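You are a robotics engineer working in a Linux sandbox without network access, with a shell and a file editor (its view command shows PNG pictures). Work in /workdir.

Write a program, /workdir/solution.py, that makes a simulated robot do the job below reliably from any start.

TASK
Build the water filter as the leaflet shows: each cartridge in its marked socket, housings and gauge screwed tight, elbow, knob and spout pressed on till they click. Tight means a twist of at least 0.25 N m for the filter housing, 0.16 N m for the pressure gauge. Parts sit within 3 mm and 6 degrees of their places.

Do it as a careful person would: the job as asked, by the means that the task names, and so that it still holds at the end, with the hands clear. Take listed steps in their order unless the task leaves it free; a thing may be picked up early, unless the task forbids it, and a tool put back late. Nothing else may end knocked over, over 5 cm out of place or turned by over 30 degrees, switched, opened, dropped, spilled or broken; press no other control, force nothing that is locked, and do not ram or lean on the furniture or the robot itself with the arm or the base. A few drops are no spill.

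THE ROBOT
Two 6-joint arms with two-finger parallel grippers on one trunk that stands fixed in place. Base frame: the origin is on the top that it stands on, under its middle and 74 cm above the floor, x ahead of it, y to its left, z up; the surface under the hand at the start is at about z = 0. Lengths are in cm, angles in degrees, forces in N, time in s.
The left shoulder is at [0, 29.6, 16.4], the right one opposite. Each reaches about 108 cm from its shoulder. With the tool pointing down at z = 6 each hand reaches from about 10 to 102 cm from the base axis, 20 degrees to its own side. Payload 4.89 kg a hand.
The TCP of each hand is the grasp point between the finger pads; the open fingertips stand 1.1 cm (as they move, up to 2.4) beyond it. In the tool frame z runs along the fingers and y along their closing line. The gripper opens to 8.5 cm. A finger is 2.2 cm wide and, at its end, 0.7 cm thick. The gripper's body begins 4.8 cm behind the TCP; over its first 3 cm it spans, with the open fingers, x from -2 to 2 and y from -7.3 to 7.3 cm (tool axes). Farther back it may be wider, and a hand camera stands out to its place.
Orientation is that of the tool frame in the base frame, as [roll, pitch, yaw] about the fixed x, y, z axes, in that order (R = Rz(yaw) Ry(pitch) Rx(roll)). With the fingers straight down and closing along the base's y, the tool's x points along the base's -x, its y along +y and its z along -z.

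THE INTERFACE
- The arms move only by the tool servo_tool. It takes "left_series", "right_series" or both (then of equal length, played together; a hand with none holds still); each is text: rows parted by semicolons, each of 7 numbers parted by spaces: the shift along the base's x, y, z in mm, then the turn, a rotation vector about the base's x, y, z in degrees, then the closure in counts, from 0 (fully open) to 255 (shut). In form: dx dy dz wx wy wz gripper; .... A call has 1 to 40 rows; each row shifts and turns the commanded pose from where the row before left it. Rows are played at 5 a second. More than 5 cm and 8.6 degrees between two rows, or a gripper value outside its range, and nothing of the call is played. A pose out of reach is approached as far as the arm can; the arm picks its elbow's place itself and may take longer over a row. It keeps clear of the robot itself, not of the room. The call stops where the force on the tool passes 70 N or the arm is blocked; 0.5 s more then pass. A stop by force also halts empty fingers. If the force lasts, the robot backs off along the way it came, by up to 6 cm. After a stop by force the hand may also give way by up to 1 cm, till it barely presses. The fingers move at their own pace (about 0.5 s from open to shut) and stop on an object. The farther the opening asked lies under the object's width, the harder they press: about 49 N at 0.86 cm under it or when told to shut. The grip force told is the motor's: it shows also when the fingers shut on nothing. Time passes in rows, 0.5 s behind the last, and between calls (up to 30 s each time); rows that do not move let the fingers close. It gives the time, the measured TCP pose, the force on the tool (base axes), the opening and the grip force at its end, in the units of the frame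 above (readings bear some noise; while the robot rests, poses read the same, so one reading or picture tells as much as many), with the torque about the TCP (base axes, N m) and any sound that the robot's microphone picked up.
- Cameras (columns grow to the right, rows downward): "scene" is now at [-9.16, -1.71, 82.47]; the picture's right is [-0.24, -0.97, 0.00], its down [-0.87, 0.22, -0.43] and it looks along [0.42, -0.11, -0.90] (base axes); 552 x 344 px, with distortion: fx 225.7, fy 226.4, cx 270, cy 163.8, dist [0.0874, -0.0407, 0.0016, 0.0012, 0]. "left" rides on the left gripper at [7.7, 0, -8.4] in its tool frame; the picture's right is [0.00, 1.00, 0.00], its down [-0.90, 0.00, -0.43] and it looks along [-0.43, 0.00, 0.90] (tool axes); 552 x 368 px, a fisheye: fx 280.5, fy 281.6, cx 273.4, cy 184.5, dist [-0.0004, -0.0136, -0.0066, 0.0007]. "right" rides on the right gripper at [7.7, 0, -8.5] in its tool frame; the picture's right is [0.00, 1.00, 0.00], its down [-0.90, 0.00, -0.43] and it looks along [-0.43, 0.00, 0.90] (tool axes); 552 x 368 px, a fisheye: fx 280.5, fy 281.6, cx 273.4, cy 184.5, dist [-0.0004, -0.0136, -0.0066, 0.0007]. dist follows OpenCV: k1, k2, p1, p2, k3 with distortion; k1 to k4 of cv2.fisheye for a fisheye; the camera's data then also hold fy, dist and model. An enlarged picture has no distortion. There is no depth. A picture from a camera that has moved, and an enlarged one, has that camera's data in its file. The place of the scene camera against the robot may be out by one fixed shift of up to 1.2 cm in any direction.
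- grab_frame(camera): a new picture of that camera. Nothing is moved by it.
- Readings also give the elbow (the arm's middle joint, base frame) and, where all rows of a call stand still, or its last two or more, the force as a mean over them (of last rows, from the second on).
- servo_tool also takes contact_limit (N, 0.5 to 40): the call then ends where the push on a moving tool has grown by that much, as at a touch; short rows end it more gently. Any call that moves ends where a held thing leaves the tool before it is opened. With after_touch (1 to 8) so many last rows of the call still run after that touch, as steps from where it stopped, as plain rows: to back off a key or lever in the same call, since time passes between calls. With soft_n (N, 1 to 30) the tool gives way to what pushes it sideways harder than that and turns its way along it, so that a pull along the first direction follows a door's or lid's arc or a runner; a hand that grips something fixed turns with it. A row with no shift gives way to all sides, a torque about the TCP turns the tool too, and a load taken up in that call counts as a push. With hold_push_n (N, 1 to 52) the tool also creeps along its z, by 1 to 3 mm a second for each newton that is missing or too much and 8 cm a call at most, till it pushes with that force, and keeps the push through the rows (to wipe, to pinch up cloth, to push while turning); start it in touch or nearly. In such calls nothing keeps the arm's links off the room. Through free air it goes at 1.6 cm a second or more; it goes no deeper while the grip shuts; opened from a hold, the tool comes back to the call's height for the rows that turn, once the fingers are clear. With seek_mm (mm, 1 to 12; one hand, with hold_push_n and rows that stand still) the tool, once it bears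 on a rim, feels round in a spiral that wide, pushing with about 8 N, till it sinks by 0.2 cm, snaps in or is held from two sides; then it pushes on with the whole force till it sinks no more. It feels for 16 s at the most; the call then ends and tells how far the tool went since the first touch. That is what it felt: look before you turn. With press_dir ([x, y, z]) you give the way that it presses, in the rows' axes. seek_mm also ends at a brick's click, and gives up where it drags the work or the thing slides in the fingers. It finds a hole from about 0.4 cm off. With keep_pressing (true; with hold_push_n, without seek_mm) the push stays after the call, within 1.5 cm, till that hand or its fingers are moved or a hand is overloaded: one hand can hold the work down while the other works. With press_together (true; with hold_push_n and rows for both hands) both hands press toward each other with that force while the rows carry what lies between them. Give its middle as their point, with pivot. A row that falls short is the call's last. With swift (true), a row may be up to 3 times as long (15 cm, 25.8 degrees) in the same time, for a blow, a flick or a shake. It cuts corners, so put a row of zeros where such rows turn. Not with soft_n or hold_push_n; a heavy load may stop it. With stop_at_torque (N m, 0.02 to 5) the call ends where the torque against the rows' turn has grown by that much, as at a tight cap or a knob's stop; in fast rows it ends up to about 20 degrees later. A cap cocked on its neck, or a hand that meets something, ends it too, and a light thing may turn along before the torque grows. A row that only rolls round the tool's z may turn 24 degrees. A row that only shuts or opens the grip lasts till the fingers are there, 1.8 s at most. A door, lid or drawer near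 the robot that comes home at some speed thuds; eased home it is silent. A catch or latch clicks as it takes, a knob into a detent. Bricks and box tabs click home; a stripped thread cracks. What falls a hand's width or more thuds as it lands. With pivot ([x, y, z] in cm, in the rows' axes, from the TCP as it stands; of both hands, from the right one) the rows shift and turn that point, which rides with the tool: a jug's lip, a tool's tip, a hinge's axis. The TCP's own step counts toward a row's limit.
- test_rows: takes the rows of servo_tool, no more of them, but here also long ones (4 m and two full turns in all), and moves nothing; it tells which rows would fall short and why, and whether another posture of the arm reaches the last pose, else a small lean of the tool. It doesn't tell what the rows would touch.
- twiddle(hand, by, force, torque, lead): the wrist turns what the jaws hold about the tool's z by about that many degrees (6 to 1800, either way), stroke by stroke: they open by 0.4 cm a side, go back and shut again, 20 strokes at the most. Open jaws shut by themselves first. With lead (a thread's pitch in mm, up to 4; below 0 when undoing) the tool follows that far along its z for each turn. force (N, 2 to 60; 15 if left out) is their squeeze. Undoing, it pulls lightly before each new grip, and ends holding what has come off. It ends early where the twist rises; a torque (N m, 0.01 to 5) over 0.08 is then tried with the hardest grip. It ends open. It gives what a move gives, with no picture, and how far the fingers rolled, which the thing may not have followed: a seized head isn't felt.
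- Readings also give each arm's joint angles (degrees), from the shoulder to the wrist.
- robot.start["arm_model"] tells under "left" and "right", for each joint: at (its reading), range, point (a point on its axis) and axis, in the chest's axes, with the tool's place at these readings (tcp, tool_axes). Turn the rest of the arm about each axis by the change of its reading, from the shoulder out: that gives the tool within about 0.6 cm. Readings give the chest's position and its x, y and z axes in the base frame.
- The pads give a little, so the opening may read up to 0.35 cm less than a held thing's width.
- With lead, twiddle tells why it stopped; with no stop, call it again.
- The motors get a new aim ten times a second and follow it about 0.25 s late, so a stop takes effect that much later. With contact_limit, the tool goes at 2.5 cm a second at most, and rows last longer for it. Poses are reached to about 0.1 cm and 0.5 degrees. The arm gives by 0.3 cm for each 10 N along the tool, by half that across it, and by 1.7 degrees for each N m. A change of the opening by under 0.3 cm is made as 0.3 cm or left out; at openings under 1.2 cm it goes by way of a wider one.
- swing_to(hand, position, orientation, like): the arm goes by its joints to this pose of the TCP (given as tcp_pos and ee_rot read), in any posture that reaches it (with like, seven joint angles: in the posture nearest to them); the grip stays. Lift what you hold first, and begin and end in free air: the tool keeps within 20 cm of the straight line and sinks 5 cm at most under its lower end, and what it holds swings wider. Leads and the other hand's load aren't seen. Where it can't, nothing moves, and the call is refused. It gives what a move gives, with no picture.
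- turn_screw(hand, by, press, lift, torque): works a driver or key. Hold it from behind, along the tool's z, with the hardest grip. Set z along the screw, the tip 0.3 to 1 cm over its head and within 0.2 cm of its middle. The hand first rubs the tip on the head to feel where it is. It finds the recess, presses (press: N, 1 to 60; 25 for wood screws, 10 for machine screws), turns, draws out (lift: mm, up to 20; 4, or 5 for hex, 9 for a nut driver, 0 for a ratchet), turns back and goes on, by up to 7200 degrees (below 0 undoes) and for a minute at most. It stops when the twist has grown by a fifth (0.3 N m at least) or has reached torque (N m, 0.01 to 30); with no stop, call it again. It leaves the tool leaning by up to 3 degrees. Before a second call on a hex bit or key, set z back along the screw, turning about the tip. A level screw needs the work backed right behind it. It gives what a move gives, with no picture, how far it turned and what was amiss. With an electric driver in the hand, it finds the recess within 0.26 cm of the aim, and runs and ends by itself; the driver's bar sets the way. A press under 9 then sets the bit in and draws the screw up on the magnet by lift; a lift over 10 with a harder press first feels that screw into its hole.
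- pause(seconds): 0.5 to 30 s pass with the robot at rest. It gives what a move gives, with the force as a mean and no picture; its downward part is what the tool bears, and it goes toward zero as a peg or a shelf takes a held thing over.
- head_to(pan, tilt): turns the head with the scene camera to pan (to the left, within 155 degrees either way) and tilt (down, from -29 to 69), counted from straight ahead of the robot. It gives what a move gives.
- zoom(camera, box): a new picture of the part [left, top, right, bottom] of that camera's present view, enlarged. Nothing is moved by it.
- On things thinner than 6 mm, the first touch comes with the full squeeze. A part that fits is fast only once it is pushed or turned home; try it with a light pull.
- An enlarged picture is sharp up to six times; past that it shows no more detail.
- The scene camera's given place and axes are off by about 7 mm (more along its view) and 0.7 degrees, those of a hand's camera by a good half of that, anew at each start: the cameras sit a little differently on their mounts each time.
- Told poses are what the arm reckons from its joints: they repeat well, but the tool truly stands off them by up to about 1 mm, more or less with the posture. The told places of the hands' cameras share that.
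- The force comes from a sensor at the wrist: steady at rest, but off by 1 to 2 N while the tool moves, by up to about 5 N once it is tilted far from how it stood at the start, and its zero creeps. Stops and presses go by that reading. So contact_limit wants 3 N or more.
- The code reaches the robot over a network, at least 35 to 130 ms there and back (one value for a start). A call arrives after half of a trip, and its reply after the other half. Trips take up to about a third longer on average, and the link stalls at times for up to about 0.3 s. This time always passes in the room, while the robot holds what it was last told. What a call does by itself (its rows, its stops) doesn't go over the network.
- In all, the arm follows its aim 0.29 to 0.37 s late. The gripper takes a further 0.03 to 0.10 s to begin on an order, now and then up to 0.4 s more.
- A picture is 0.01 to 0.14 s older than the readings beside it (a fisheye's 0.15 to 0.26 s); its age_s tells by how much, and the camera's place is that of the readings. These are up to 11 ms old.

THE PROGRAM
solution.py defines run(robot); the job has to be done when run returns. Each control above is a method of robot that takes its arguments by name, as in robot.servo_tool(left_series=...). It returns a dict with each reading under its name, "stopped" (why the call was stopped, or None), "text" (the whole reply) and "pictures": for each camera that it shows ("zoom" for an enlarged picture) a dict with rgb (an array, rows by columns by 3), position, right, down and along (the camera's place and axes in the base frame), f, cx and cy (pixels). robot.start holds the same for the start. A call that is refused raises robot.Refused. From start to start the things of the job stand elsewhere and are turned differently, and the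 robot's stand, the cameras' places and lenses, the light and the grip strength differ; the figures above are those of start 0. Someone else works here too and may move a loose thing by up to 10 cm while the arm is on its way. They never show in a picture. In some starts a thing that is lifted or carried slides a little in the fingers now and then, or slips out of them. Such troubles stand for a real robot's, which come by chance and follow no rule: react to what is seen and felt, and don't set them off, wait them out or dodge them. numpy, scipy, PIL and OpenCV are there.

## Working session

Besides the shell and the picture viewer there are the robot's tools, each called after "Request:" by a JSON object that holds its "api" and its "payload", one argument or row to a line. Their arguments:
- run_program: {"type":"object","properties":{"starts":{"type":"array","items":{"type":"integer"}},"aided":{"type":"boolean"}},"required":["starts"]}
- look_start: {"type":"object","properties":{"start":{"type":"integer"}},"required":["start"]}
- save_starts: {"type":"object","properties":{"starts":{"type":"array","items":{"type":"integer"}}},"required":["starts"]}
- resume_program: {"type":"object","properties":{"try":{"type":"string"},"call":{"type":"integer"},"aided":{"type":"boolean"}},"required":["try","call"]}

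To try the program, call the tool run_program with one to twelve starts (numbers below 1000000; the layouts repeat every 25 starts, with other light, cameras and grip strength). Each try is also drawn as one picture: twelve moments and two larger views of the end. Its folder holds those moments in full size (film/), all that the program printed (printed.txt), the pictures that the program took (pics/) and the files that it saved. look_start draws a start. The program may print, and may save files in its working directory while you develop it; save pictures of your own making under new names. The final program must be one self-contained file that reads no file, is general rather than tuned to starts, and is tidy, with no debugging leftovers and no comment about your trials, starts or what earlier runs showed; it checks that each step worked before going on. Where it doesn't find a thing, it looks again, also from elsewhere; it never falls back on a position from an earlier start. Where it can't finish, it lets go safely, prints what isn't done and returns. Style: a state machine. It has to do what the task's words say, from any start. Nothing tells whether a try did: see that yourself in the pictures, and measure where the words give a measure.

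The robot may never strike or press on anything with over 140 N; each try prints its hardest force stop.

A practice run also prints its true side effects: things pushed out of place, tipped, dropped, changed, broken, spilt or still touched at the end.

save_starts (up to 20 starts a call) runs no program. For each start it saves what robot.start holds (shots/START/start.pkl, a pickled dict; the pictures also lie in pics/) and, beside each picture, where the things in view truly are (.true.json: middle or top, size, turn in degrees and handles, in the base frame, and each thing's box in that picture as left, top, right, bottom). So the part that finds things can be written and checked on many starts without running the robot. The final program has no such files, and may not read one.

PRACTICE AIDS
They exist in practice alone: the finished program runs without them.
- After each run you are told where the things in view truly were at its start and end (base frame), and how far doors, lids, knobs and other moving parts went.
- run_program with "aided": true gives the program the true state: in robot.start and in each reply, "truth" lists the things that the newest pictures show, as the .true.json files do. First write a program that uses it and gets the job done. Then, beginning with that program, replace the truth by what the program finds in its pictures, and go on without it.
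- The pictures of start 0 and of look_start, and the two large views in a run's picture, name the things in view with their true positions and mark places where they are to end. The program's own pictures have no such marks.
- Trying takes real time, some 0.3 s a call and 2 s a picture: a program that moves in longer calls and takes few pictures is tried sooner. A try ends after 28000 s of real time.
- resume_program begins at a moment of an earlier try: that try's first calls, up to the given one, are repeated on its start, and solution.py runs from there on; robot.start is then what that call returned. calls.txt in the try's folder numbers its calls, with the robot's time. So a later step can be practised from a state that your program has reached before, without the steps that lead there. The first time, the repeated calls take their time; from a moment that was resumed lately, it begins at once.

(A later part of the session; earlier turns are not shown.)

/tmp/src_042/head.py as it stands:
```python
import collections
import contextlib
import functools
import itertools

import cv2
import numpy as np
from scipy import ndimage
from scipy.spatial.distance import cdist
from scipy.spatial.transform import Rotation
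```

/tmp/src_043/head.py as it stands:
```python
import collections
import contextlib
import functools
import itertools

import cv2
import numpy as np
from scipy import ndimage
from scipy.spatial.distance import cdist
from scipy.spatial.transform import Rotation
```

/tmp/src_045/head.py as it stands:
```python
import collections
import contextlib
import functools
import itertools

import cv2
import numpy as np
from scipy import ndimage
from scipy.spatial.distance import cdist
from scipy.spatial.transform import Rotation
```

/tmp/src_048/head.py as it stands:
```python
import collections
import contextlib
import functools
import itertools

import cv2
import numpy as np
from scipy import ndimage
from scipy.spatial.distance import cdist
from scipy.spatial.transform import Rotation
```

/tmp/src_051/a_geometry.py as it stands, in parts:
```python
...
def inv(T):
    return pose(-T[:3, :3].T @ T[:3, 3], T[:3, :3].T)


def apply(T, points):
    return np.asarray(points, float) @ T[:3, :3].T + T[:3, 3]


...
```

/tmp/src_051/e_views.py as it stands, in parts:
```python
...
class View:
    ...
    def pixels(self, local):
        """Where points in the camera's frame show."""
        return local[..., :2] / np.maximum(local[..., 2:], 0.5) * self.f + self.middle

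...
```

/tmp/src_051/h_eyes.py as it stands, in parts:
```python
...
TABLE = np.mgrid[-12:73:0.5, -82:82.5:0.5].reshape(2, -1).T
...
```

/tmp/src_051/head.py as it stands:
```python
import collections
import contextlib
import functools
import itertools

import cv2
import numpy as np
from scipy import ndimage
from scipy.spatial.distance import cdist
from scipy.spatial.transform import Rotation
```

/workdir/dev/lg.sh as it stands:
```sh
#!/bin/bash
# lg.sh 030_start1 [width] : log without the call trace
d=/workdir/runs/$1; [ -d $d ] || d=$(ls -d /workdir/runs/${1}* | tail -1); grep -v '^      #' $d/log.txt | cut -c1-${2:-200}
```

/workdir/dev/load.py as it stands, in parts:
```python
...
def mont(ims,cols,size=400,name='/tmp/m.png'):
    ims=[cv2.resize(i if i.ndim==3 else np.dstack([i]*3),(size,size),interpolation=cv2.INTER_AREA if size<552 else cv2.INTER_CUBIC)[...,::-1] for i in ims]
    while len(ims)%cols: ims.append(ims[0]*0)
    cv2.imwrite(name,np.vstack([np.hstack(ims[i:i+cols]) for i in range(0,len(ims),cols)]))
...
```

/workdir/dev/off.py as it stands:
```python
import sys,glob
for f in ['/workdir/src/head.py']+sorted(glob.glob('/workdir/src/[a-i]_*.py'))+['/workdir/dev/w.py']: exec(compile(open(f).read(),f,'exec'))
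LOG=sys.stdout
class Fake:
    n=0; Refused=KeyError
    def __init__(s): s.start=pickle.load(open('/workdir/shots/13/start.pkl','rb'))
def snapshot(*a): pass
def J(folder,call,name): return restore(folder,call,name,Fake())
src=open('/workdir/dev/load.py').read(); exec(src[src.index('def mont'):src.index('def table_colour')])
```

Request:
{"api": "run_program", "payload": {
  "starts": [217,221,222,223,224,226,232,237,238,240],
  "aided": false
}}

```text
start 217: the program ran to its end; ended at 2142 s after 1096 calls; force stops 0; side effects: none; picture: runs/051_start217/film.png
truly, at the start (base frame, cm): filter base middle [35.5, 13.0, 2.7], turned -90.0 degrees; rubber gasket middle [23.4, 55.3, 1.8], turned -104.0 degrees; sediment cartridge middle [50.6, 36.7, 5.0], turned 175.0 degrees; rubber gasket middle [21.2, 47.0, 1.8], turned -104.0 degrees; carbon cartridge middle [35.0, 30.9, 5.0], turned 176.0 degrees; rubber gasket middle [19.1, 38.8, 1.8], turned -104.0 degrees; mineral cartridge middle [48.8, 15.0, 5.0], turned 89.0 degrees; mesh strainer middle [6.3, -10.1, 1.3], turned 32.0 degrees; filter housing middle [18.5, 10.7, 2.9], turned -38.0 degrees; filter housing middle [39.2, -15.4, 2.9], turned 87.0 degrees; filter housing middle [52.7, -23.0, 2.9], turned -36.0 degrees; inlet elbow middle [14.0, 3.1, 0.9], turned 42.0 degrees; pressure gauge middle [16.3, -26.3, 1.5], turned -107.0 degrees; tap knob middle [32.2, -22.1, 1.4], turned -15.0 degrees; swan-neck spout middle [43.4, -6.6, 0.7], turned -74.0 degrees; water filter leaflet middle [66.3, 7.6, 13.3], turned -100.0 degrees
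truly, at the end (base frame, cm): filter base middle [35.4, 12.9, 2.7], turned -90.0 degrees; rubber gasket middle [38.3, 4.6, 3.2], turned -165.0 degrees; sediment cartridge middle [38.3, 21.3, 8.0], turned 26.0 degrees; rubber gasket middle [38.2, 13.0, 3.2], turned -137.0 degrees; carbon cartridge middle [38.2, 13.0, 8.0], turned 124.0 degrees; rubber gasket middle [38.2, 21.3, 3.2], turned -134.0 degrees; mineral cartridge middle [38.2, 4.5, 8.0], turned -91.0 degrees; mesh strainer middle [31.0, 23.7, 4.3], turned -164.0 degrees; filter housing middle [38.2, 21.3, 8.8], turned 70.0 degrees; filter housing middle [38.2, 12.9, 8.8], turned -139.0 degrees; filter housing middle [38.2, 4.5, 8.8], turned -7.0 degrees; inlet elbow middle [31.0, 24.5, 5.9], turned -91.0 degrees; pressure gauge middle [31.0, 17.1, 5.1], turned 23.0 degrees; tap knob middle [31.0, 8.7, 5.2], turned -61.0 degrees; swan-neck spout middle [31.1, 0.1, 8.8], turned -89.0 degrees; straw pad middle [36.5, -97.9, 7.5], turned 0.0 degrees
  in pick #700
setback: the elbow isn't where it was
end #1096 t2142 cpu209 left 0 mem 333

start 221: the program ran to its end; ended at 841 s after 335 calls; force stops 0; side effects: none; picture: runs/051_start221/film.png
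truly, at the start (base frame, cm): filter base middle [30.4, -5.7, 2.7], turned -79.0 degrees; rubber gasket middle [24.8, 31.3, 1.8], turned -97.0 degrees; sediment cartridge middle [46.8, 9.0, 5.0], turned 173.0 degrees; rubber gasket middle [23.8, 22.8, 1.8], turned -97.0 degrees; carbon cartridge middle [47.3, 33.8, 5.0], turned -91.0 degrees; rubber gasket middle [22.8, 14.4, 1.8], turned -97.0 degrees; mineral cartridge middle [37.2, 30.4, 5.0], turned 4.0 degrees; mesh strainer middle [42.0, -27.3, 1.3], turned 172.0 degrees; filter housing middle [49.5, -5.9, 2.9], turned 13.0 degrees; filter housing middle [48.4, -28.0, 2.9], turned 100.0 degrees; filter housing middle [41.6, -44.2, 2.9], turned -5.0 degrees; inlet elbow middle [16.5, -27.0, 0.9], turned 143.0 degrees; pressure gauge middle [10.9, -11.3, 1.5], turned -56.0 degrees; tap knob middle [26.9, -28.6, 2.4], turned -31.0 degrees; swan-neck spout middle [31.5, -56.9, 0.7], turned -34.0 degrees; water filter leaflet middle [67.8, -7.0, 13.3], turned -89.0 degrees
truly, at the end (base frame, cm): filter base middle [30.4, -5.7, 2.7], turned -79.0 degrees; rubber gasket middle [39.1, -11.5, 2.8], turned 85.0 degrees; sediment cartridge middle [46.8, 9.0, 5.0], turned 173.0 degrees; rubber gasket middle [33.1, -5.1, 3.3], turned 76.0 degrees; carbon cartridge middle [47.3, 33.8, 5.0], turned -91.0 degrees; rubber gasket middle [31.6, 3.1, 3.3], turned -135.0 degrees; mineral cartridge middle [37.2, 30.4, 5.0], turned 4.0 degrees; mesh strainer middle [42.0, -27.3, 1.3], turned 172.0 degrees; filter housing middle [49.5, -5.9, 2.9], turned 13.0 degrees; filter housing middle [48.4, -28.0, 2.9], turned 100.0 degrees; filter housing middle [41.6, -44.2, 2.9], turned -5.0 degrees; inlet elbow middle [16.5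, -27.0, 0.9], turned 143.0 degrees; pressure gauge middle [10.9, -11.3, 1.5], turned -56.0 degrees; tap knob middle [26.9, -28.6, 2.4], turned -31.0 degrees; swan-neck spout middle [31.5, -56.9, 0.7], turned -34.0 degrees; leaf sieve middle [32.5, 105.5, 2.0], turned -90.0 degrees
  in aim #204
setback: the gasket slipped out of the left hand
  in inspect #225
setback: the gasket isn't in its seat
no gasket is to be found
not done: gasket, sediment, carbon, mineral, housing, housing, housing, strainer, elbow, gauge, knob, spout
end #335 t840 cpu146 left 12 mem 421

start 222: the program ran to its end; ended at 1754 s after 798 calls; force stops 0; side effects: none; picture: runs/051_start222/film.png
truly, at the start (base frame, cm): filter base middle [36.2, -5.7, 2.7], turned -91.0 degrees; rubber gasket middle [24.7, 30.3, 1.8], turned -89.0 degrees; sediment cartridge middle [11.0, 0.8, 5.0], turned 79.0 degrees; rubber gasket middle [24.8, 21.8, 1.8], turned -89.0 degrees; carbon cartridge middle [39.3, 17.9, 5.0], turned 61.0 degrees; rubber gasket middle [24.9, 13.3, 1.8], turned -89.0 degrees; mineral cartridge middle [48.2, 3.4, 5.0], turned -73.0 degrees; mesh strainer middle [14.2, -19.9, 1.3], turned -102.0 degrees; filter housing middle [21.2, -6.5, 2.9], turned 15.0 degrees; filter housing middle [52.5, -37.6, 2.9], turned 144.0 degrees; filter housing middle [39.3, -42.4, 2.9], turned 64.0 degrees; pressure gauge middle [32.8, -26.4, 1.5], turned 135.0 degrees; tap knob middle [49.7, -18.8, 1.4], turned -81.0 degrees; swan-neck spout middle [25.5, -61.3, 0.7], turned -110.0 degrees; water filter leaflet middle [65.4, -0.1, 13.3], turned -84.0 degrees
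truly, at the end (base frame, cm): filter base middle [36.2, -5.6, 2.7], turned -91.0 degrees; rubber gasket middle [38.9, -14.1, 3.3], turned 57.0 degrees; sediment cartridge middle [39.2, 2.8, 8.0], turned -34.0 degrees; rubber gasket middle [39.0, -5.7, 3.2], turned -54.0 degrees; carbon cartridge middle [39.0, -5.7, 8.0], turned 46.0 degrees; rubber gasket middle [39.2, 2.9, 3.2], turned -93.0 degrees; mineral cartridge middle [38.9, -14.1, 8.0], turned 146.0 degrees; mesh strainer middle [14.2, -19.9, 1.3], turned -102.0 degrees; filter housing middle [39.1, 2.7, 8.8], turned 158.0 degrees; filter housing middle [80.1, 46.8, 2.8], turned -155.0 degrees; filter housing middle [39.0, -5.7, 8.8], turned 34.0 degrees; inlet elbow middle [16.8, -49.8, 0.9], turned 133.0 degrees; pressure gauge middle [32.8, -26.4, 1.5], turned 135.0 degrees; tap knob middle [49.7, -18.8, 1.4], turned -81.0 degrees; swan-neck spout middle [25.5, -61.3, 0.7], turned -110.0 degrees
  in carry #486
setback: the housing slipped out of the left hand
no housing is to be found
not done: housing, strainer, elbow, gauge, knob, spout
end #798 t1754 cpu255 left 6 mem 372

start 223: the program ran to its end; ended at 2016 s after 1062 calls; force stops 0; side effects: none; picture: runs/051_start223/film.png
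truly, at the start (base frame, cm): filter base middle [23.7, 1.1, 2.7], turned 169.0 degrees; rubber gasket middle [34.2, 33.7, 1.8], turned -106.0 degrees; sediment cartridge middle [50.3, 12.4, 5.0], turned -173.0 degrees; rubber gasket middle [31.9, 25.5, 1.8], turned -106.0 degrees; carbon cartridge middle [28.8, 42.2, 5.0], turned 90.0 degrees; rubber gasket middle [29.5, 17.3, 1.8], turned -106.0 degrees; mineral cartridge middle [50.9, 34.5, 5.0], turned -86.0 degrees; filter housing middle [49.7, -25.7, 2.9], turned -106.0 degrees; filter housing middle [33.6, -25.8, 2.9], turned -91.0 degrees; filter housing middle [41.2, -44.4, 2.9], turned -145.0 degrees; inlet elbow middle [16.9, -31.1, 0.9], turned 178.0 degrees; pressure gauge middle [44.8, -14.2, 1.5], turned -47.0 degrees; tap knob middle [25.1, -12.4, 1.4], turned 117.0 degrees; swan-neck spout middle [27.2, -54.9, 0.7], turned -38.0 degrees; water filter leaflet middle [67.7, -2.6, 13.3], turned -90.0 degrees; gasket rest middle [31.9, 25.5, 0.8], turned -106.0 degrees
truly, at the end (base frame, cm): filter base middle [23.5, 1.0, 2.7], turned 168.0 degrees; rubber gasket middle [14.8, -0.1, 3.2], turned 160.0 degrees; sediment cartridge middle [31.3, -3.4, 8.0], turned -147.0 degrees; rubber gasket middle [23.0, -1.7, 3.2], turned 74.0 degrees; carbon cartridge middle [23.0, -1.8, 8.0], turned 161.0 degrees; rubber gasket middle [31.3, -3.3, 3.2], turned 138.0 degrees; mineral cartridge middle [14.8, -0.1, 8.0], turned 102.0 degrees; filter housing middle [23.0, -1.7, 8.8], turned 73.0 degrees; filter housing middle [31.2, -3.4, 8.8], turned 59.0 degrees; filter housing middle [14.8, -0.1, 8.8], turned 119.0 degrees; inlet elbow middle [35.8, 3.0, 5.9], turned 169.0 degrees; pressure gauge middle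 [28.5, 4.5, 5.1], turned 34.0 degrees; tap knob middle [20.3, 6.2, 5.2], turned 139.0 degrees; swan-neck spout middle [11.8, 7.9, 8.8], turned 169.0 degrees; straw pad middle [36.5, -112.9, 7.5], turned 0.0 degrees
  in pick #933
setback: the left hand has no proper hold on the knob
end #1062 t2016 cpu217 left 0 mem 350

start 224: the program ran to its end; ended at 2253 s after 1104 calls; force stops 0; side effects: none; picture: runs/051_start224/film.png
truly, at the start (base frame, cm): filter base middle [28.8, 8.7, 2.7], turned -88.0 degrees; rubber gasket middle [26.5, 47.5, 1.8], turned -101.0 degrees; sediment cartridge middle [41.8, 17.0, 5.0], turned -151.0 degrees; rubber gasket middle [24.9, 39.1, 1.8], turned -101.0 degrees; carbon cartridge middle [25.4, 56.8, 5.0], turned 140.0 degrees; rubber gasket middle [23.3, 30.8, 1.8], turned -101.0 degrees; mineral cartridge middle [40.5, 41.1, 5.0], turned 83.0 degrees; mesh strainer middle [27.0, -19.6, 1.3], turned -109.0 degrees; filter housing middle [51.0, -19.2, 2.9], turned 23.0 degrees; filter housing middle [37.3, -18.7, 2.9], turned -102.0 degrees; filter housing middle [47.2, -32.6, 2.9], turned 26.0 degrees; inlet elbow middle [42.1, 7.4, 0.9], turned -165.0 degrees; pressure gauge middle [34.1, -30.7, 1.5], turned 156.0 degrees; tap knob middle [13.2, -3.9, 1.4], turned -37.0 degrees; swan-neck spout middle [3.0, -24.5, 0.7], turned 108.0 degrees; water filter leaflet middle [60.0, 18.9, 13.3], turned -90.0 degrees
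truly, at the end (base frame, cm): filter base middle [28.8, 8.7, 2.7], turned -88.0 degrees; rubber gasket middle [32.0, 0.4, 3.2], turned 178.0 degrees; sediment cartridge middle [31.3, 17.2, 8.0], turned 150.0 degrees; rubber gasket middle [31.6, 9.0, 3.2], turned 63.0 degrees; carbon cartridge middle [31.6, 8.8, 8.0], turned 41.0 degrees; rubber gasket middle [31.1, 17.3, 3.2], turned -120.0 degrees; mineral cartridge middle [31.9, 0.4, 8.0], turned -11.0 degrees; mesh strainer middle [24.0, 19.3, 4.3], turned -146.0 degrees; filter housing middle [31.6, 8.9, 8.8], turned -7.0 degrees; filter housing middle [31.2, 17.3, 8.8], turned 74.0 degrees; filter housing middle [31.9, 0.5, 8.8], turned -18.0 degrees; inlet elbow middle [23.9, 20.2, 5.9], turned -87.0 degrees; pressure gauge middle [24.2, 12.8, 5.1], turned -159.0 degrees; tap knob middle [24.5, 4.4, 5.2], turned -2.0 degrees; swan-neck spout middle [24.9, -4.3, 8.8], turned -88.0 degrees; straw pad middle [31.5, -102.9, 7.5], turned 0.0 degrees
  in carry #337
setback: the mineral slipped out of the left hand
  in pick #810
setback: the gauge isn't where it was
end #1104 t2253 cpu241 left 0 mem 351

start 226: the program ran to its end; ended at 2270 s after 1154 calls; force stops 0; side effects: none; picture: runs/051_start226/film.png
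truly, at the start (base frame, cm): filter base middle [35.6, 16.1, 2.7], turned -10.0 degrees; rubber gasket middle [21.3, 55.4, 1.8], turned -93.0 degrees; sediment cartridge middle [38.2, 30.9, 5.0], turned 165.0 degrees; rubber gasket middle [20.8, 46.9, 1.8], turned -93.0 degrees; carbon cartridge middle [40.6, 45.9, 5.0], turned 14.0 degrees; rubber gasket middle [20.4, 38.5, 1.8], turned -93.0 degrees; mineral cartridge middle [15.1, 24.2, 5.0], turned 125.0 degrees; mesh strainer middle [36.5, -7.2, 1.3], turned 128.0 degrees; filter housing middle [52.5, -17.4, 2.9], turned 53.0 degrees; filter housing middle [8.8, -16.3, 2.9], turned 84.0 degrees; filter housing middle [20.0, -29.5, 2.8], turned -98.0 degrees; inlet elbow middle [50.1, 0.4, 0.9], turned -151.0 degrees; pressure gauge middle [11.6, 8.4, 1.5], turned -2.0 degrees; tap knob middle [35.3, -18.1, 1.4], turned -129.0 degrees; swan-neck spout middle [40.6, -37.1, 0.7], turned 31.0 degrees; water filter leaflet middle [66.2, 19.3, 13.3], turned -98.0 degrees
truly, at the end (base frame, cm): filter base middle [35.5, 16.1, 2.7], turned -10.0 degrees; rubber gasket middle [44.3, 17.4, 3.2], turned 125.0 degrees; sediment cartridge middle [27.7, 20.3, 8.0], turned -160.0 degrees; rubber gasket middle [36.1, 18.9, 3.2], turned 51.0 degrees; carbon cartridge middle [36.1, 18.8, 8.0], turned 98.0 degrees; rubber gasket middle [27.7, 20.2, 3.2], turned 141.0 degrees; mineral cartridge middle [44.2, 17.5, 8.0], turned -101.0 degrees; mesh strainer middle [24.1, 13.5, 4.3], turned -172.0 degrees; filter housing middle [27.7, 20.3, 8.8], turned 162.0 degrees; filter housing middle [36.0, 18.9, 8.8], turned 78.0 degrees; filter housing middle [44.3, 17.4, 8.8], turned 92.0 degrees; inlet elbow middle [23.4,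 13.7, 5.9], turned -9.0 degrees; pressure gauge middle [30.7, 12.5, 5.1], turned 146.0 degrees; tap knob middle [38.9, 11.1, 5.2], turned -166.0 degrees; swan-neck spout middle [47.4, 9.6, 8.8], turned -10.0 degrees; straw pad middle [36.5, -97.9, 7.5], turned 0.0 degrees
  in set_aside #107
setback: the mineral slipped out of the left hand
  in insert #207
setback: the gasket doesn't go into its seat
  in pick #321
setback: the sediment slipped out of the left hand
end #1154 t2270 cpu284 left 0 mem 343

start 232: the program ran to its end; ended at 2106 s after 1076 calls; force stops 0; side effects: none; picture: runs/051_start232/film.png
truly, at the start (base frame, cm): filter base middle [34.1, 7.8, 2.7], turned 98.0 degrees; rubber gasket middle [11.0, 24.4, 1.8], turned -66.0 degrees; sediment cartridge middle [29.0, 38.8, 5.0], turned 82.0 degrees; rubber gasket middle [14.5, 16.7, 1.8], turned -66.0 degrees; carbon cartridge middle [28.8, 26.8, 5.0], turned 152.0 degrees; rubber gasket middle [17.9, 8.9, 1.8], turned -66.0 degrees; mineral cartridge middle [42.0, 29.3, 5.0], turned -171.0 degrees; mesh strainer middle [35.7, -14.6, 1.3], turned -25.0 degrees; filter housing middle [18.2, -6.4, 2.9], turned -91.0 degrees; filter housing middle [56.5, -27.9, 2.9], turned -35.0 degrees; filter housing middle [42.9, -20.2, 2.9], turned -92.0 degrees; inlet elbow middle [11.1, -3.9, 0.9], turned -67.0 degrees; pressure gauge middle [4.5, -20.2, 1.5], turned 105.0 degrees; tap knob middle [31.4, -56.4, 1.4], turned -128.0 degrees; swan-neck spout middle [25.4, -21.8, 1.5], turned 74.0 degrees; water filter leaflet middle [56.9, 8.6, 13.3], turned -90.0 degrees
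truly, at the end (base frame, cm): filter base middle [34.0, 8.1, 2.7], turned 97.0 degrees; rubber gasket middle [30.1, 16.1, 3.2], turned -170.0 degrees; sediment cartridge middle [32.2, -0.5, 8.0], turned 6.0 degrees; carbon cartridge middle [31.2, 7.7, 8.0], turned 55.0 degrees; rubber gasket middle [32.3, -0.6, 3.2], turned -68.0 degrees; mineral cartridge middle [30.3, 16.1, 8.0], turned 61.0 degrees; mesh strainer middle [39.7, -2.1, 4.3], turned 122.0 degrees; filter housing middle [32.2, -0.6, 8.8], turned 46.0 degrees; filter housing middle [30.2, 16.1, 8.8], turned 48.0 degrees; filter housing middle [31.2, 7.7, 8.8], turned 39.0 degrees; inlet elbow middle [39.7, -2.9, 5.9], turned 95.0 degrees; pressure gauge middle [38.9, 4.4, 5.1], turned -49.0 degrees; tap knob middle [37.9, 12.8, 5.2], turned -136.0 degrees; swan-neck spout middle [36.8, 21.3, 8.8], turned 97.0 degrees; straw pad middle [31.5, -112.9, 7.5], turned 0.0 degrees
  in pick #979
setback: the left hand has no proper hold on the spout
end #1076 t2106 cpu224 left 0 mem 330

start 237: the program ran to its end; ended at 2160 s after 1073 calls; force stops 0; side effects: none; picture: runs/051_start237/film.png
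truly, at the start (base frame, cm): filter base middle [35.4, -3.4, 2.7], turned -178.0 degrees; rubber gasket middle [24.4, 26.4, 1.8], turned -87.0 degrees; sediment cartridge middle [54.2, 35.9, 5.0], turned -45.0 degrees; rubber gasket middle [24.8, 17.9, 1.8], turned -87.0 degrees; carbon cartridge middle [44.9, 18.2, 5.0], turned 177.0 degrees; rubber gasket middle [25.3, 9.4, 1.8], turned -87.0 degrees; mineral cartridge middle [36.6, 22.6, 5.0], turned 33.0 degrees; mesh strainer middle [43.3, -27.0, 1.3], turned 131.0 degrees; filter housing middle [8.5, -12.9, 2.9], turned -30.0 degrees; filter housing middle [46.7, -40.1, 2.9], turned -48.0 degrees; filter housing middle [33.2, -27.2, 2.9], turned 96.0 degrees; inlet elbow middle [28.6, -51.8, 0.9], turned -72.0 degrees; pressure gauge middle [18.1, -37.8, 2.5], turned -10.0 degrees; tap knob middle [48.9, -17.5, 1.4], turned 148.0 degrees; swan-neck spout middle [14.8, -19.3, 0.7], turned -35.0 degrees; water filter leaflet middle [66.3, -15.3, 13.3], turned -90.0 degrees
truly, at the end (base frame, cm): filter base middle [35.3, -3.3, 2.7], turned -178.0 degrees; rubber gasket middle [27.1, -6.3, 3.2], turned 92.0 degrees; sediment cartridge middle [43.9, -5.8, 8.0], turned -164.0 degrees; rubber gasket middle [35.5, -6.0, 3.2], turned -29.0 degrees; carbon cartridge middle [35.5, -6.1, 8.0], turned 107.0 degrees; rubber gasket middle [43.8, -5.8, 3.2], turned -163.0 degrees; mineral cartridge middle [27.1, -6.4, 8.0], turned 77.0 degrees; mesh strainer middle [46.0, 1.5, 4.3], turned 24.0 degrees; filter housing middle [35.5, -6.1, 8.8], turned 85.0 degrees; filter housing middle [27.1, -6.4, 8.8], turned 86.0 degrees; filter housing middle [43.8, -5.8, 8.8], turned 42.0 degrees; inlet elbow middle [46.8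, 1.5, 5.9], turned -178.0 degrees; pressure gauge middle [39.4, 1.3, 5.1], turned 105.0 degrees; tap knob middle [31.0, 1.0, 5.2], turned 34.0 degrees; swan-neck spout middle [22.4, 0.6, 8.8], turned -177.0 degrees
  in pick #949
setback: the right hand has no proper hold on the knob
end #1073 t2160 cpu240 left 0 mem 334

start 238: the program ran to its end; ended at 2187 s after 1078 calls; force stops 0; side effects: none; picture: runs/051_start238/film.png
truly, at the start (base frame, cm): filter base middle [35.9, -4.1, 2.7], turned -90.0 degrees; rubber gasket middle [33.8, 33.5, 1.8], turned -99.0 degrees; sediment cartridge middle [47.0, 8.6, 5.0], turned -65.0 degrees; rubber gasket middle [32.4, 25.1, 1.8], turned -99.0 degrees; carbon cartridge middle [23.0, 21.0, 5.0], turned 150.0 degrees; rubber gasket middle [31.0, 16.7, 1.8], turned -99.0 degrees; mineral cartridge middle [47.2, -13.4, 5.0], turned -80.0 degrees; mesh strainer middle [19.7, -12.3, 1.3], turned -30.0 degrees; filter housing middle [40.9, -28.1, 2.9], turned -20.0 degrees; filter housing middle [9.5, -29.2, 2.9], turned -179.0 degrees; filter housing middle [40.2, -43.1, 2.9], turned -137.0 degrees; inlet elbow middle [31.3, -34.4, 0.9], turned -80.0 degrees; pressure gauge middle [22.1, -4.8, 1.5], turned -22.0 degrees; tap knob middle [43.5, -55.2, 1.4], turned 19.0 degrees; swan-neck spout middle [24.4, -24.4, 1.5], turned -33.0 degrees; water filter leaflet middle [67.2, -14.6, 13.3], turned -98.0 degrees
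truly, at the end (base frame, cm): filter base middle [35.8, -4.1, 2.7], turned -90.0 degrees; rubber gasket middle [38.5, -12.5, 3.2], turned 94.0 degrees; sediment cartridge middle [38.6, 4.2, 8.0], turned -167.0 degrees; rubber gasket middle [38.7, -4.1, 3.2], turned 40.0 degrees; carbon cartridge middle [38.5, -4.1, 8.0], turned -30.0 degrees; rubber gasket middle [38.6, 4.3, 3.2], turned 140.0 degrees; mineral cartridge middle [38.7, -12.6, 8.0], turned -132.0 degrees; mesh strainer middle [31.4, 6.6, 4.3], turned -132.0 degrees; filter housing middle [38.6, 4.3, 8.8], turned 159.0 degrees; filter housing middle [38.6, -4.1, 8.8], turned -138.0 degrees; filter housing middle [38.6, -12.5, 8.8], turned -2.0 degrees; inlet elbow middle [31.4, 7.5, 5.9], turned -91.0 degrees; pressure gauge middle [31.4, 0.1, 5.1], turned -43.0 degrees; tap knob middle [31.4, -8.3, 5.2], turned 75.0 degrees; swan-neck spout middle [31.5, -17.0, 8.8], turned -90.0 degrees
end #1078 t2187 cpu212 left 0 mem 339

start 240: the program ran to its end; ended at 2444 s after 1189 calls; force stops 0; side effects: none; picture: runs/051_start240/film.png
truly, at the start (base frame, cm): filter base middle [40.1, -5.5, 2.7], turned -96.0 degrees; rubber gasket middle [29.8, 31.9, 1.8], turned -64.0 degrees; sediment cartridge middle [19.3, -4.7, 5.0], turned 81.0 degrees; rubber gasket middle [33.5, 24.2, 1.8], turned -64.0 degrees; carbon cartridge middle [45.3, 29.2, 5.0], turned -1.0 degrees; rubber gasket middle [37.2, 16.6, 1.8], turned -64.0 degrees; mineral cartridge middle [19.5, 16.6, 5.0], turned -8.0 degrees; mesh strainer middle [30.2, -42.5, 1.3], turned 12.0 degrees; filter housing middle [46.5, -25.5, 2.9], turned 2.0 degrees; filter housing middle [49.1, -41.8, 2.9], turned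 81.0 degrees; filter housing middle [34.5, -56.1, 2.9], turned -104.0 degrees; inlet elbow middle [38.3, -25.8, 0.9], turned -141.0 degrees; pressure gauge middle [34.9, -41.0, 1.5], turned -2.0 degrees; tap knob middle [23.9, -58.0, 1.4], turned -129.0 degrees; swan-neck spout middle [23.4, -18.5, 1.3], turned 12.0 degrees; water filter leaflet middle [65.4, 0.8, 13.3], turned -90.0 degrees
truly, at the end (base frame, cm): filter base middle [39.9, -5.5, 2.7], turned -96.0 degrees; rubber gasket middle [41.9, -14.2, 3.2], turned 114.0 degrees; sediment cartridge middle [43.6, 2.6, 8.0], turned 38.0 degrees; rubber gasket middle [42.8, -5.9, 3.2], turned -158.0 degrees; carbon cartridge middle [42.8, -5.8, 8.0], turned -85.0 degrees; rubber gasket middle [43.6, 2.6, 3.2], turned 175.0 degrees; mineral cartridge middle [41.9, -14.1, 8.0], turned -83.0 degrees; mesh strainer middle [36.7, 5.7, 4.3], turned 107.0 degrees; filter housing middle [43.6, 2.6, 8.8], turned 52.0 degrees; filter housing middle [42.7, -5.8, 8.8], turned 28.0 degrees; filter housing middle [41.8, -14.1, 8.8], turned -10.0 degrees; inlet elbow middle [36.8, 6.5, 5.9], turned -97.0 degrees; pressure gauge middle [36.0, -0.8, 5.1], turned 147.0 degrees; tap knob middle [35.1, -9.2, 5.2], turned 51.0 degrees; swan-neck spout middle [34.2, -17.8, 8.8], turned -95.0 degrees
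  in carry #101
setback: the gasket slipped out of the right hand
  in pick #727
setback: the elbow slipped out of the right hand
  in pass_over #747
setback: the elbow slipped out of the right hand
  in pick #966
setback: the right hand met something on its way to the knob
  in carry #1057
setback: the spout slipped out of the right hand
  in pick #1100
setback: the right hand met something on its way to the spout
end #1189 t2444 cpu241 left 0 mem 323
```

```bash
cd /workdir; dev/lg.sh 051_start221 170 | sed -n '/^AIM #19[0-9]\|^AIM #20[0-9]/,$p' | grep -E 'SEARCH|!!|find gasket|follow|seating|forget' | cut -c1-170 | head -24; python3 - <<'E'
import cv2,glob,numpy as np
ims=[]
for s in ('221','222'):
    f=sorted(glob.glob('/workdir/runs/051_start%s/film/*'%s)); print(len(f),f[-3:])
E
```

```text
  !! Setback('the gasket slipped out of the left hand') [('aim', 2289), ('feel', 729), ('line', 706), ('play', 696)]
    seating #214 gasket 0.25 views 1 off [ 0.03 -0.03  0.24] [3.  2.3 0. ] 
    seating #219 gasket 0.14 views 1 off [ 0.03 -0.02 -0.47] [ 0.3  2.5 -0. ] 
    seating #222 gasket 0.13 views 1 off [-0.03  0.07 -0.18] [3. 1. 0.] 
    seating #225 gasket 0.22 views 1 off [-0.01 -0.03  0.3 ] [3.  1.8 0. ] 
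    forget #225 gasket [ 34.89 -13.23   3.25] 
  !! Setback("the gasket isn't in its seat") [('inspect', 2513), ('see_seated', 2535)]
SEARCH #225 t528 cpu114 gasket
    find gasket ['0.17 [ 24.3 -24.9   2.8]', '0.15 [ 24.  -24.9   0.9]', '0.13 [ 26.5 -25.2   0.5]', '0.08 [ 26.8 -24.3   1.8]'] 0s
    find gasket ['0.12 [ 28.9 -18.3   4.1]', '0.10 [27.4 -9.2  4.8]', '0.09 [27.7 -9.2  5. ]', '0.09 [ 33.9 -13.4   4.3]'] 0s
    find gasket ['0.19 [23.9 11.7  2.8]', '0.18 [ 24.  -25.5   0.4]', '0.13 [ 38.2 -11.4   2.7]', '0.12 [46.3  9.4  0.8]'] 1s
    find gasket ['0.17 [ 38.  -11.9   2.2]', '0.12 [24.   6.2  5. ]', '0.09 [ 33.6 -13.2   3.3]', '0.09 [ 28.6 -18.2   2.8]'] 0s
    find gasket ['0.19 [24.  32.8  0.7]', '0.18 [ 26.5 -25.6   1. ]', '0.17 [ 26.7 -48.3   0.2]', '0.16 [ 30.6 -58.7   0.5]'] 2s
    find gasket ['0.33 [31.4  2.8  4. ]', '0.15 [ 35.5 -13.    3.6]', '0.11 [ 37.  -11.    2.4]', '0.11 [ 37.9 -12.    1.6]'] 1s
    find gasket ['0.19 [ 30.8 -58.5   0.1]', '0.15 [24.4 33.5  0.5]', '0.15 [ 26.4 -25.3   1.2]', '0.15 [25.9 32.8  0.3]'] 2s
    find gasket ['0.33 [31.8  4.3  3.5]', '0.30 [32.8 -4.3  3.2]', '0.12 [ 36.2 -13.5   3.2]', '0.10 [ 28.8 -18.3   2.2]'] 1s
    follow #331 gasket 0.59 views 1 at [31.69  3.2   3.25] moved [-0.1  -1.13 -0.25] [-15.8   4.6   0.4] 
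12 ['/workdir/runs/051_start221/film/09_584s.png', '/workdir/runs/051_start221/film/10_729s.png', '/workdir/runs/051_start221/film/11_841s.png']
12 ['/workdir/runs/051_start222/film/09_1238s.png', '/workdir/runs/051_start222/film/10_1525s.png', '/workdir/runs/051_start222/film/11_1754s.png']
```

```bash
cd /workdir; export OMP_NUM_THREADS=1
ls runs/051_start221 | grep -E 'state_(2[2-9]|3)' | tr '\n' ' '; ls runs/051_start222 | grep -E 'state_([4-9][0-9][0-9])' | tail -5 | tr '\n' ' '; cat > /tmp/t5.py <<'E'
exec(open('/workdir/dev/off.py').read())
ims=[]
job=J('051_start221',int(glob.glob('/workdir/runs/051_start221/state_*give_up*')[0].split('_')[-3]),'give_up')
p=np.array([39.1,-11.5,2.8])
def crop(v,p,r):
    l=apply(inv(v.T),p); u=v.pixels(l); k=int(r*v.f/l[2])
    if l[2]>4 and 0<u[0]<552 and 0<u[1]<552: return [cv2.getRectSubPix(v.rgb,(2*k,2*k),tuple(map(float,u)))]
    return []
for v in job.recent[:4]: ims+=crop(v,p,8)
job=J('051_start222',int(glob.glob('/workdir/runs/051_start222/state_*give_up*')[0].split('_')[-3]),'give_up')
c=[x for v in job.recent for x in crop(v,np.array([80.1,46.8,2.8]),25)]; print(len(c)); ims+=c[:3]
im=cv2.imread('/workdir/runs/051_start222/film/11_1754s.png')[...,::-1]; ims.append(im)
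mont(ims,4,400)
E
python3 /tmp/t5.py
```

```text
state_225_failed.pkl state_225_next_step.pkl state_225_recover.pkl state_225_search.pkl state_331_finish.pkl state_331_give_up.pkl state_697_tick_off.pkl state_698_next_step.pkl state_698_search.pkl state_795_finish.pkl state_795_give_up.pkl 9
```

View /tmp/m.png

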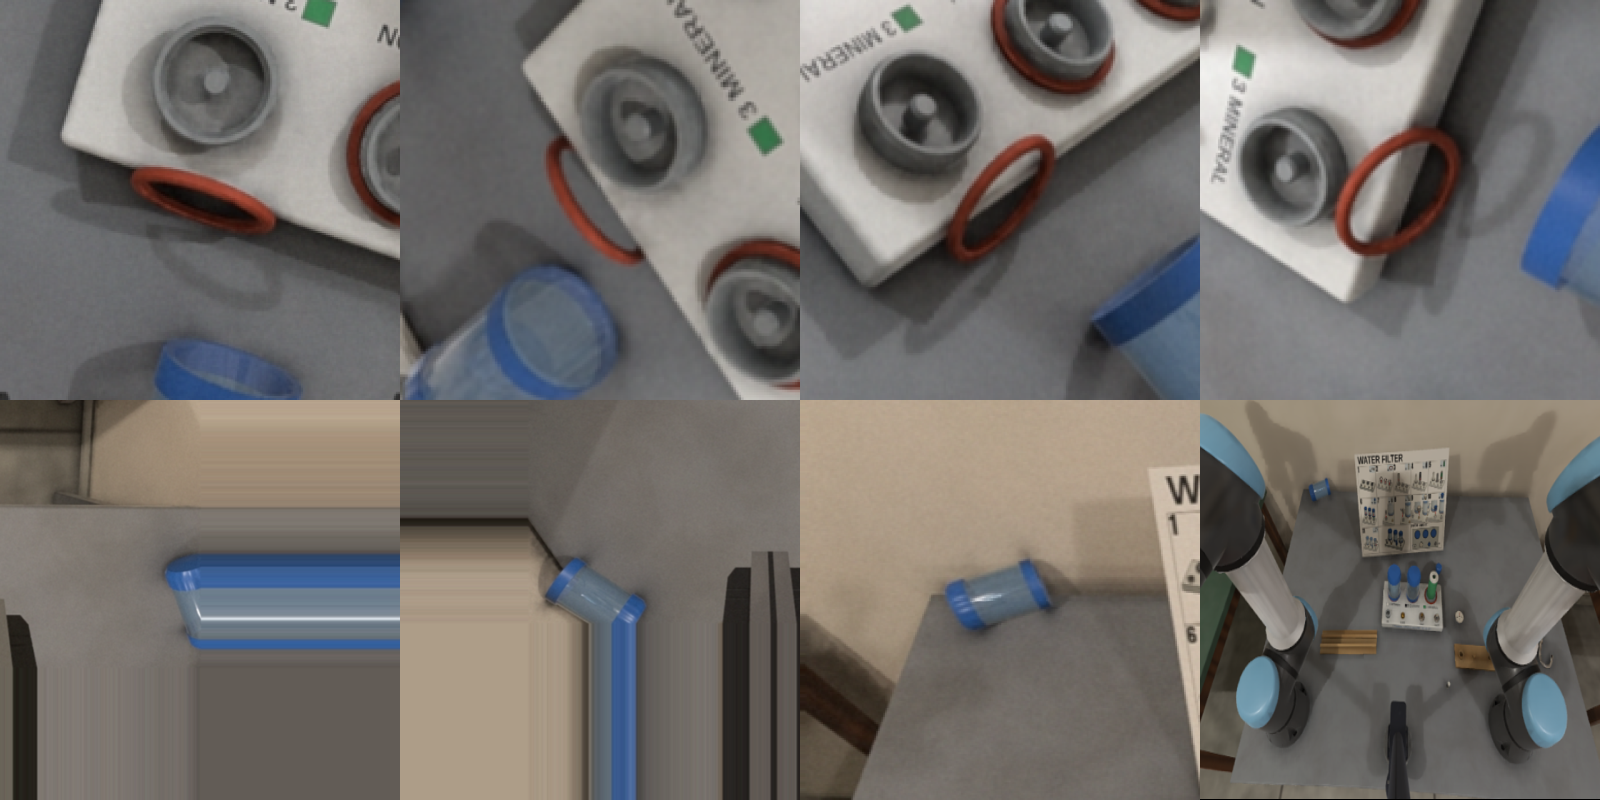

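```bash
cd /workdir && cat dev/build.sh && wc -l src/* && cp solution.py /tmp/solution_wrapper_051.py && dev/build.sh solution.py && python -m py_compile solution.py && wc solution.py && grep -n -i -E "debug|trial|start [0-9]|run [0-9]|TODO|pickle|open\(|imwrite|truth" solution.py | head -20
```

```text
#!/bin/bash
# build.sh out extra...
cd /workdir; out=$1; shift
cat src/head.py src/[a-i]_*.py "$@" > $out
   101 src/a_geometry.py
   203 src/b_shapes.py
   115 src/b_z_parts.py
   162 src/c_arms.py
   389 src/d_motion.py
   188 src/e_views.py
   232 src/f_match.py
   258 src/g_grips.py
   348 src/h_eyes.py
    10 src/head.py
   608 src/i_job.py
  2614 total
  2614  17044 137272 solution.py
```

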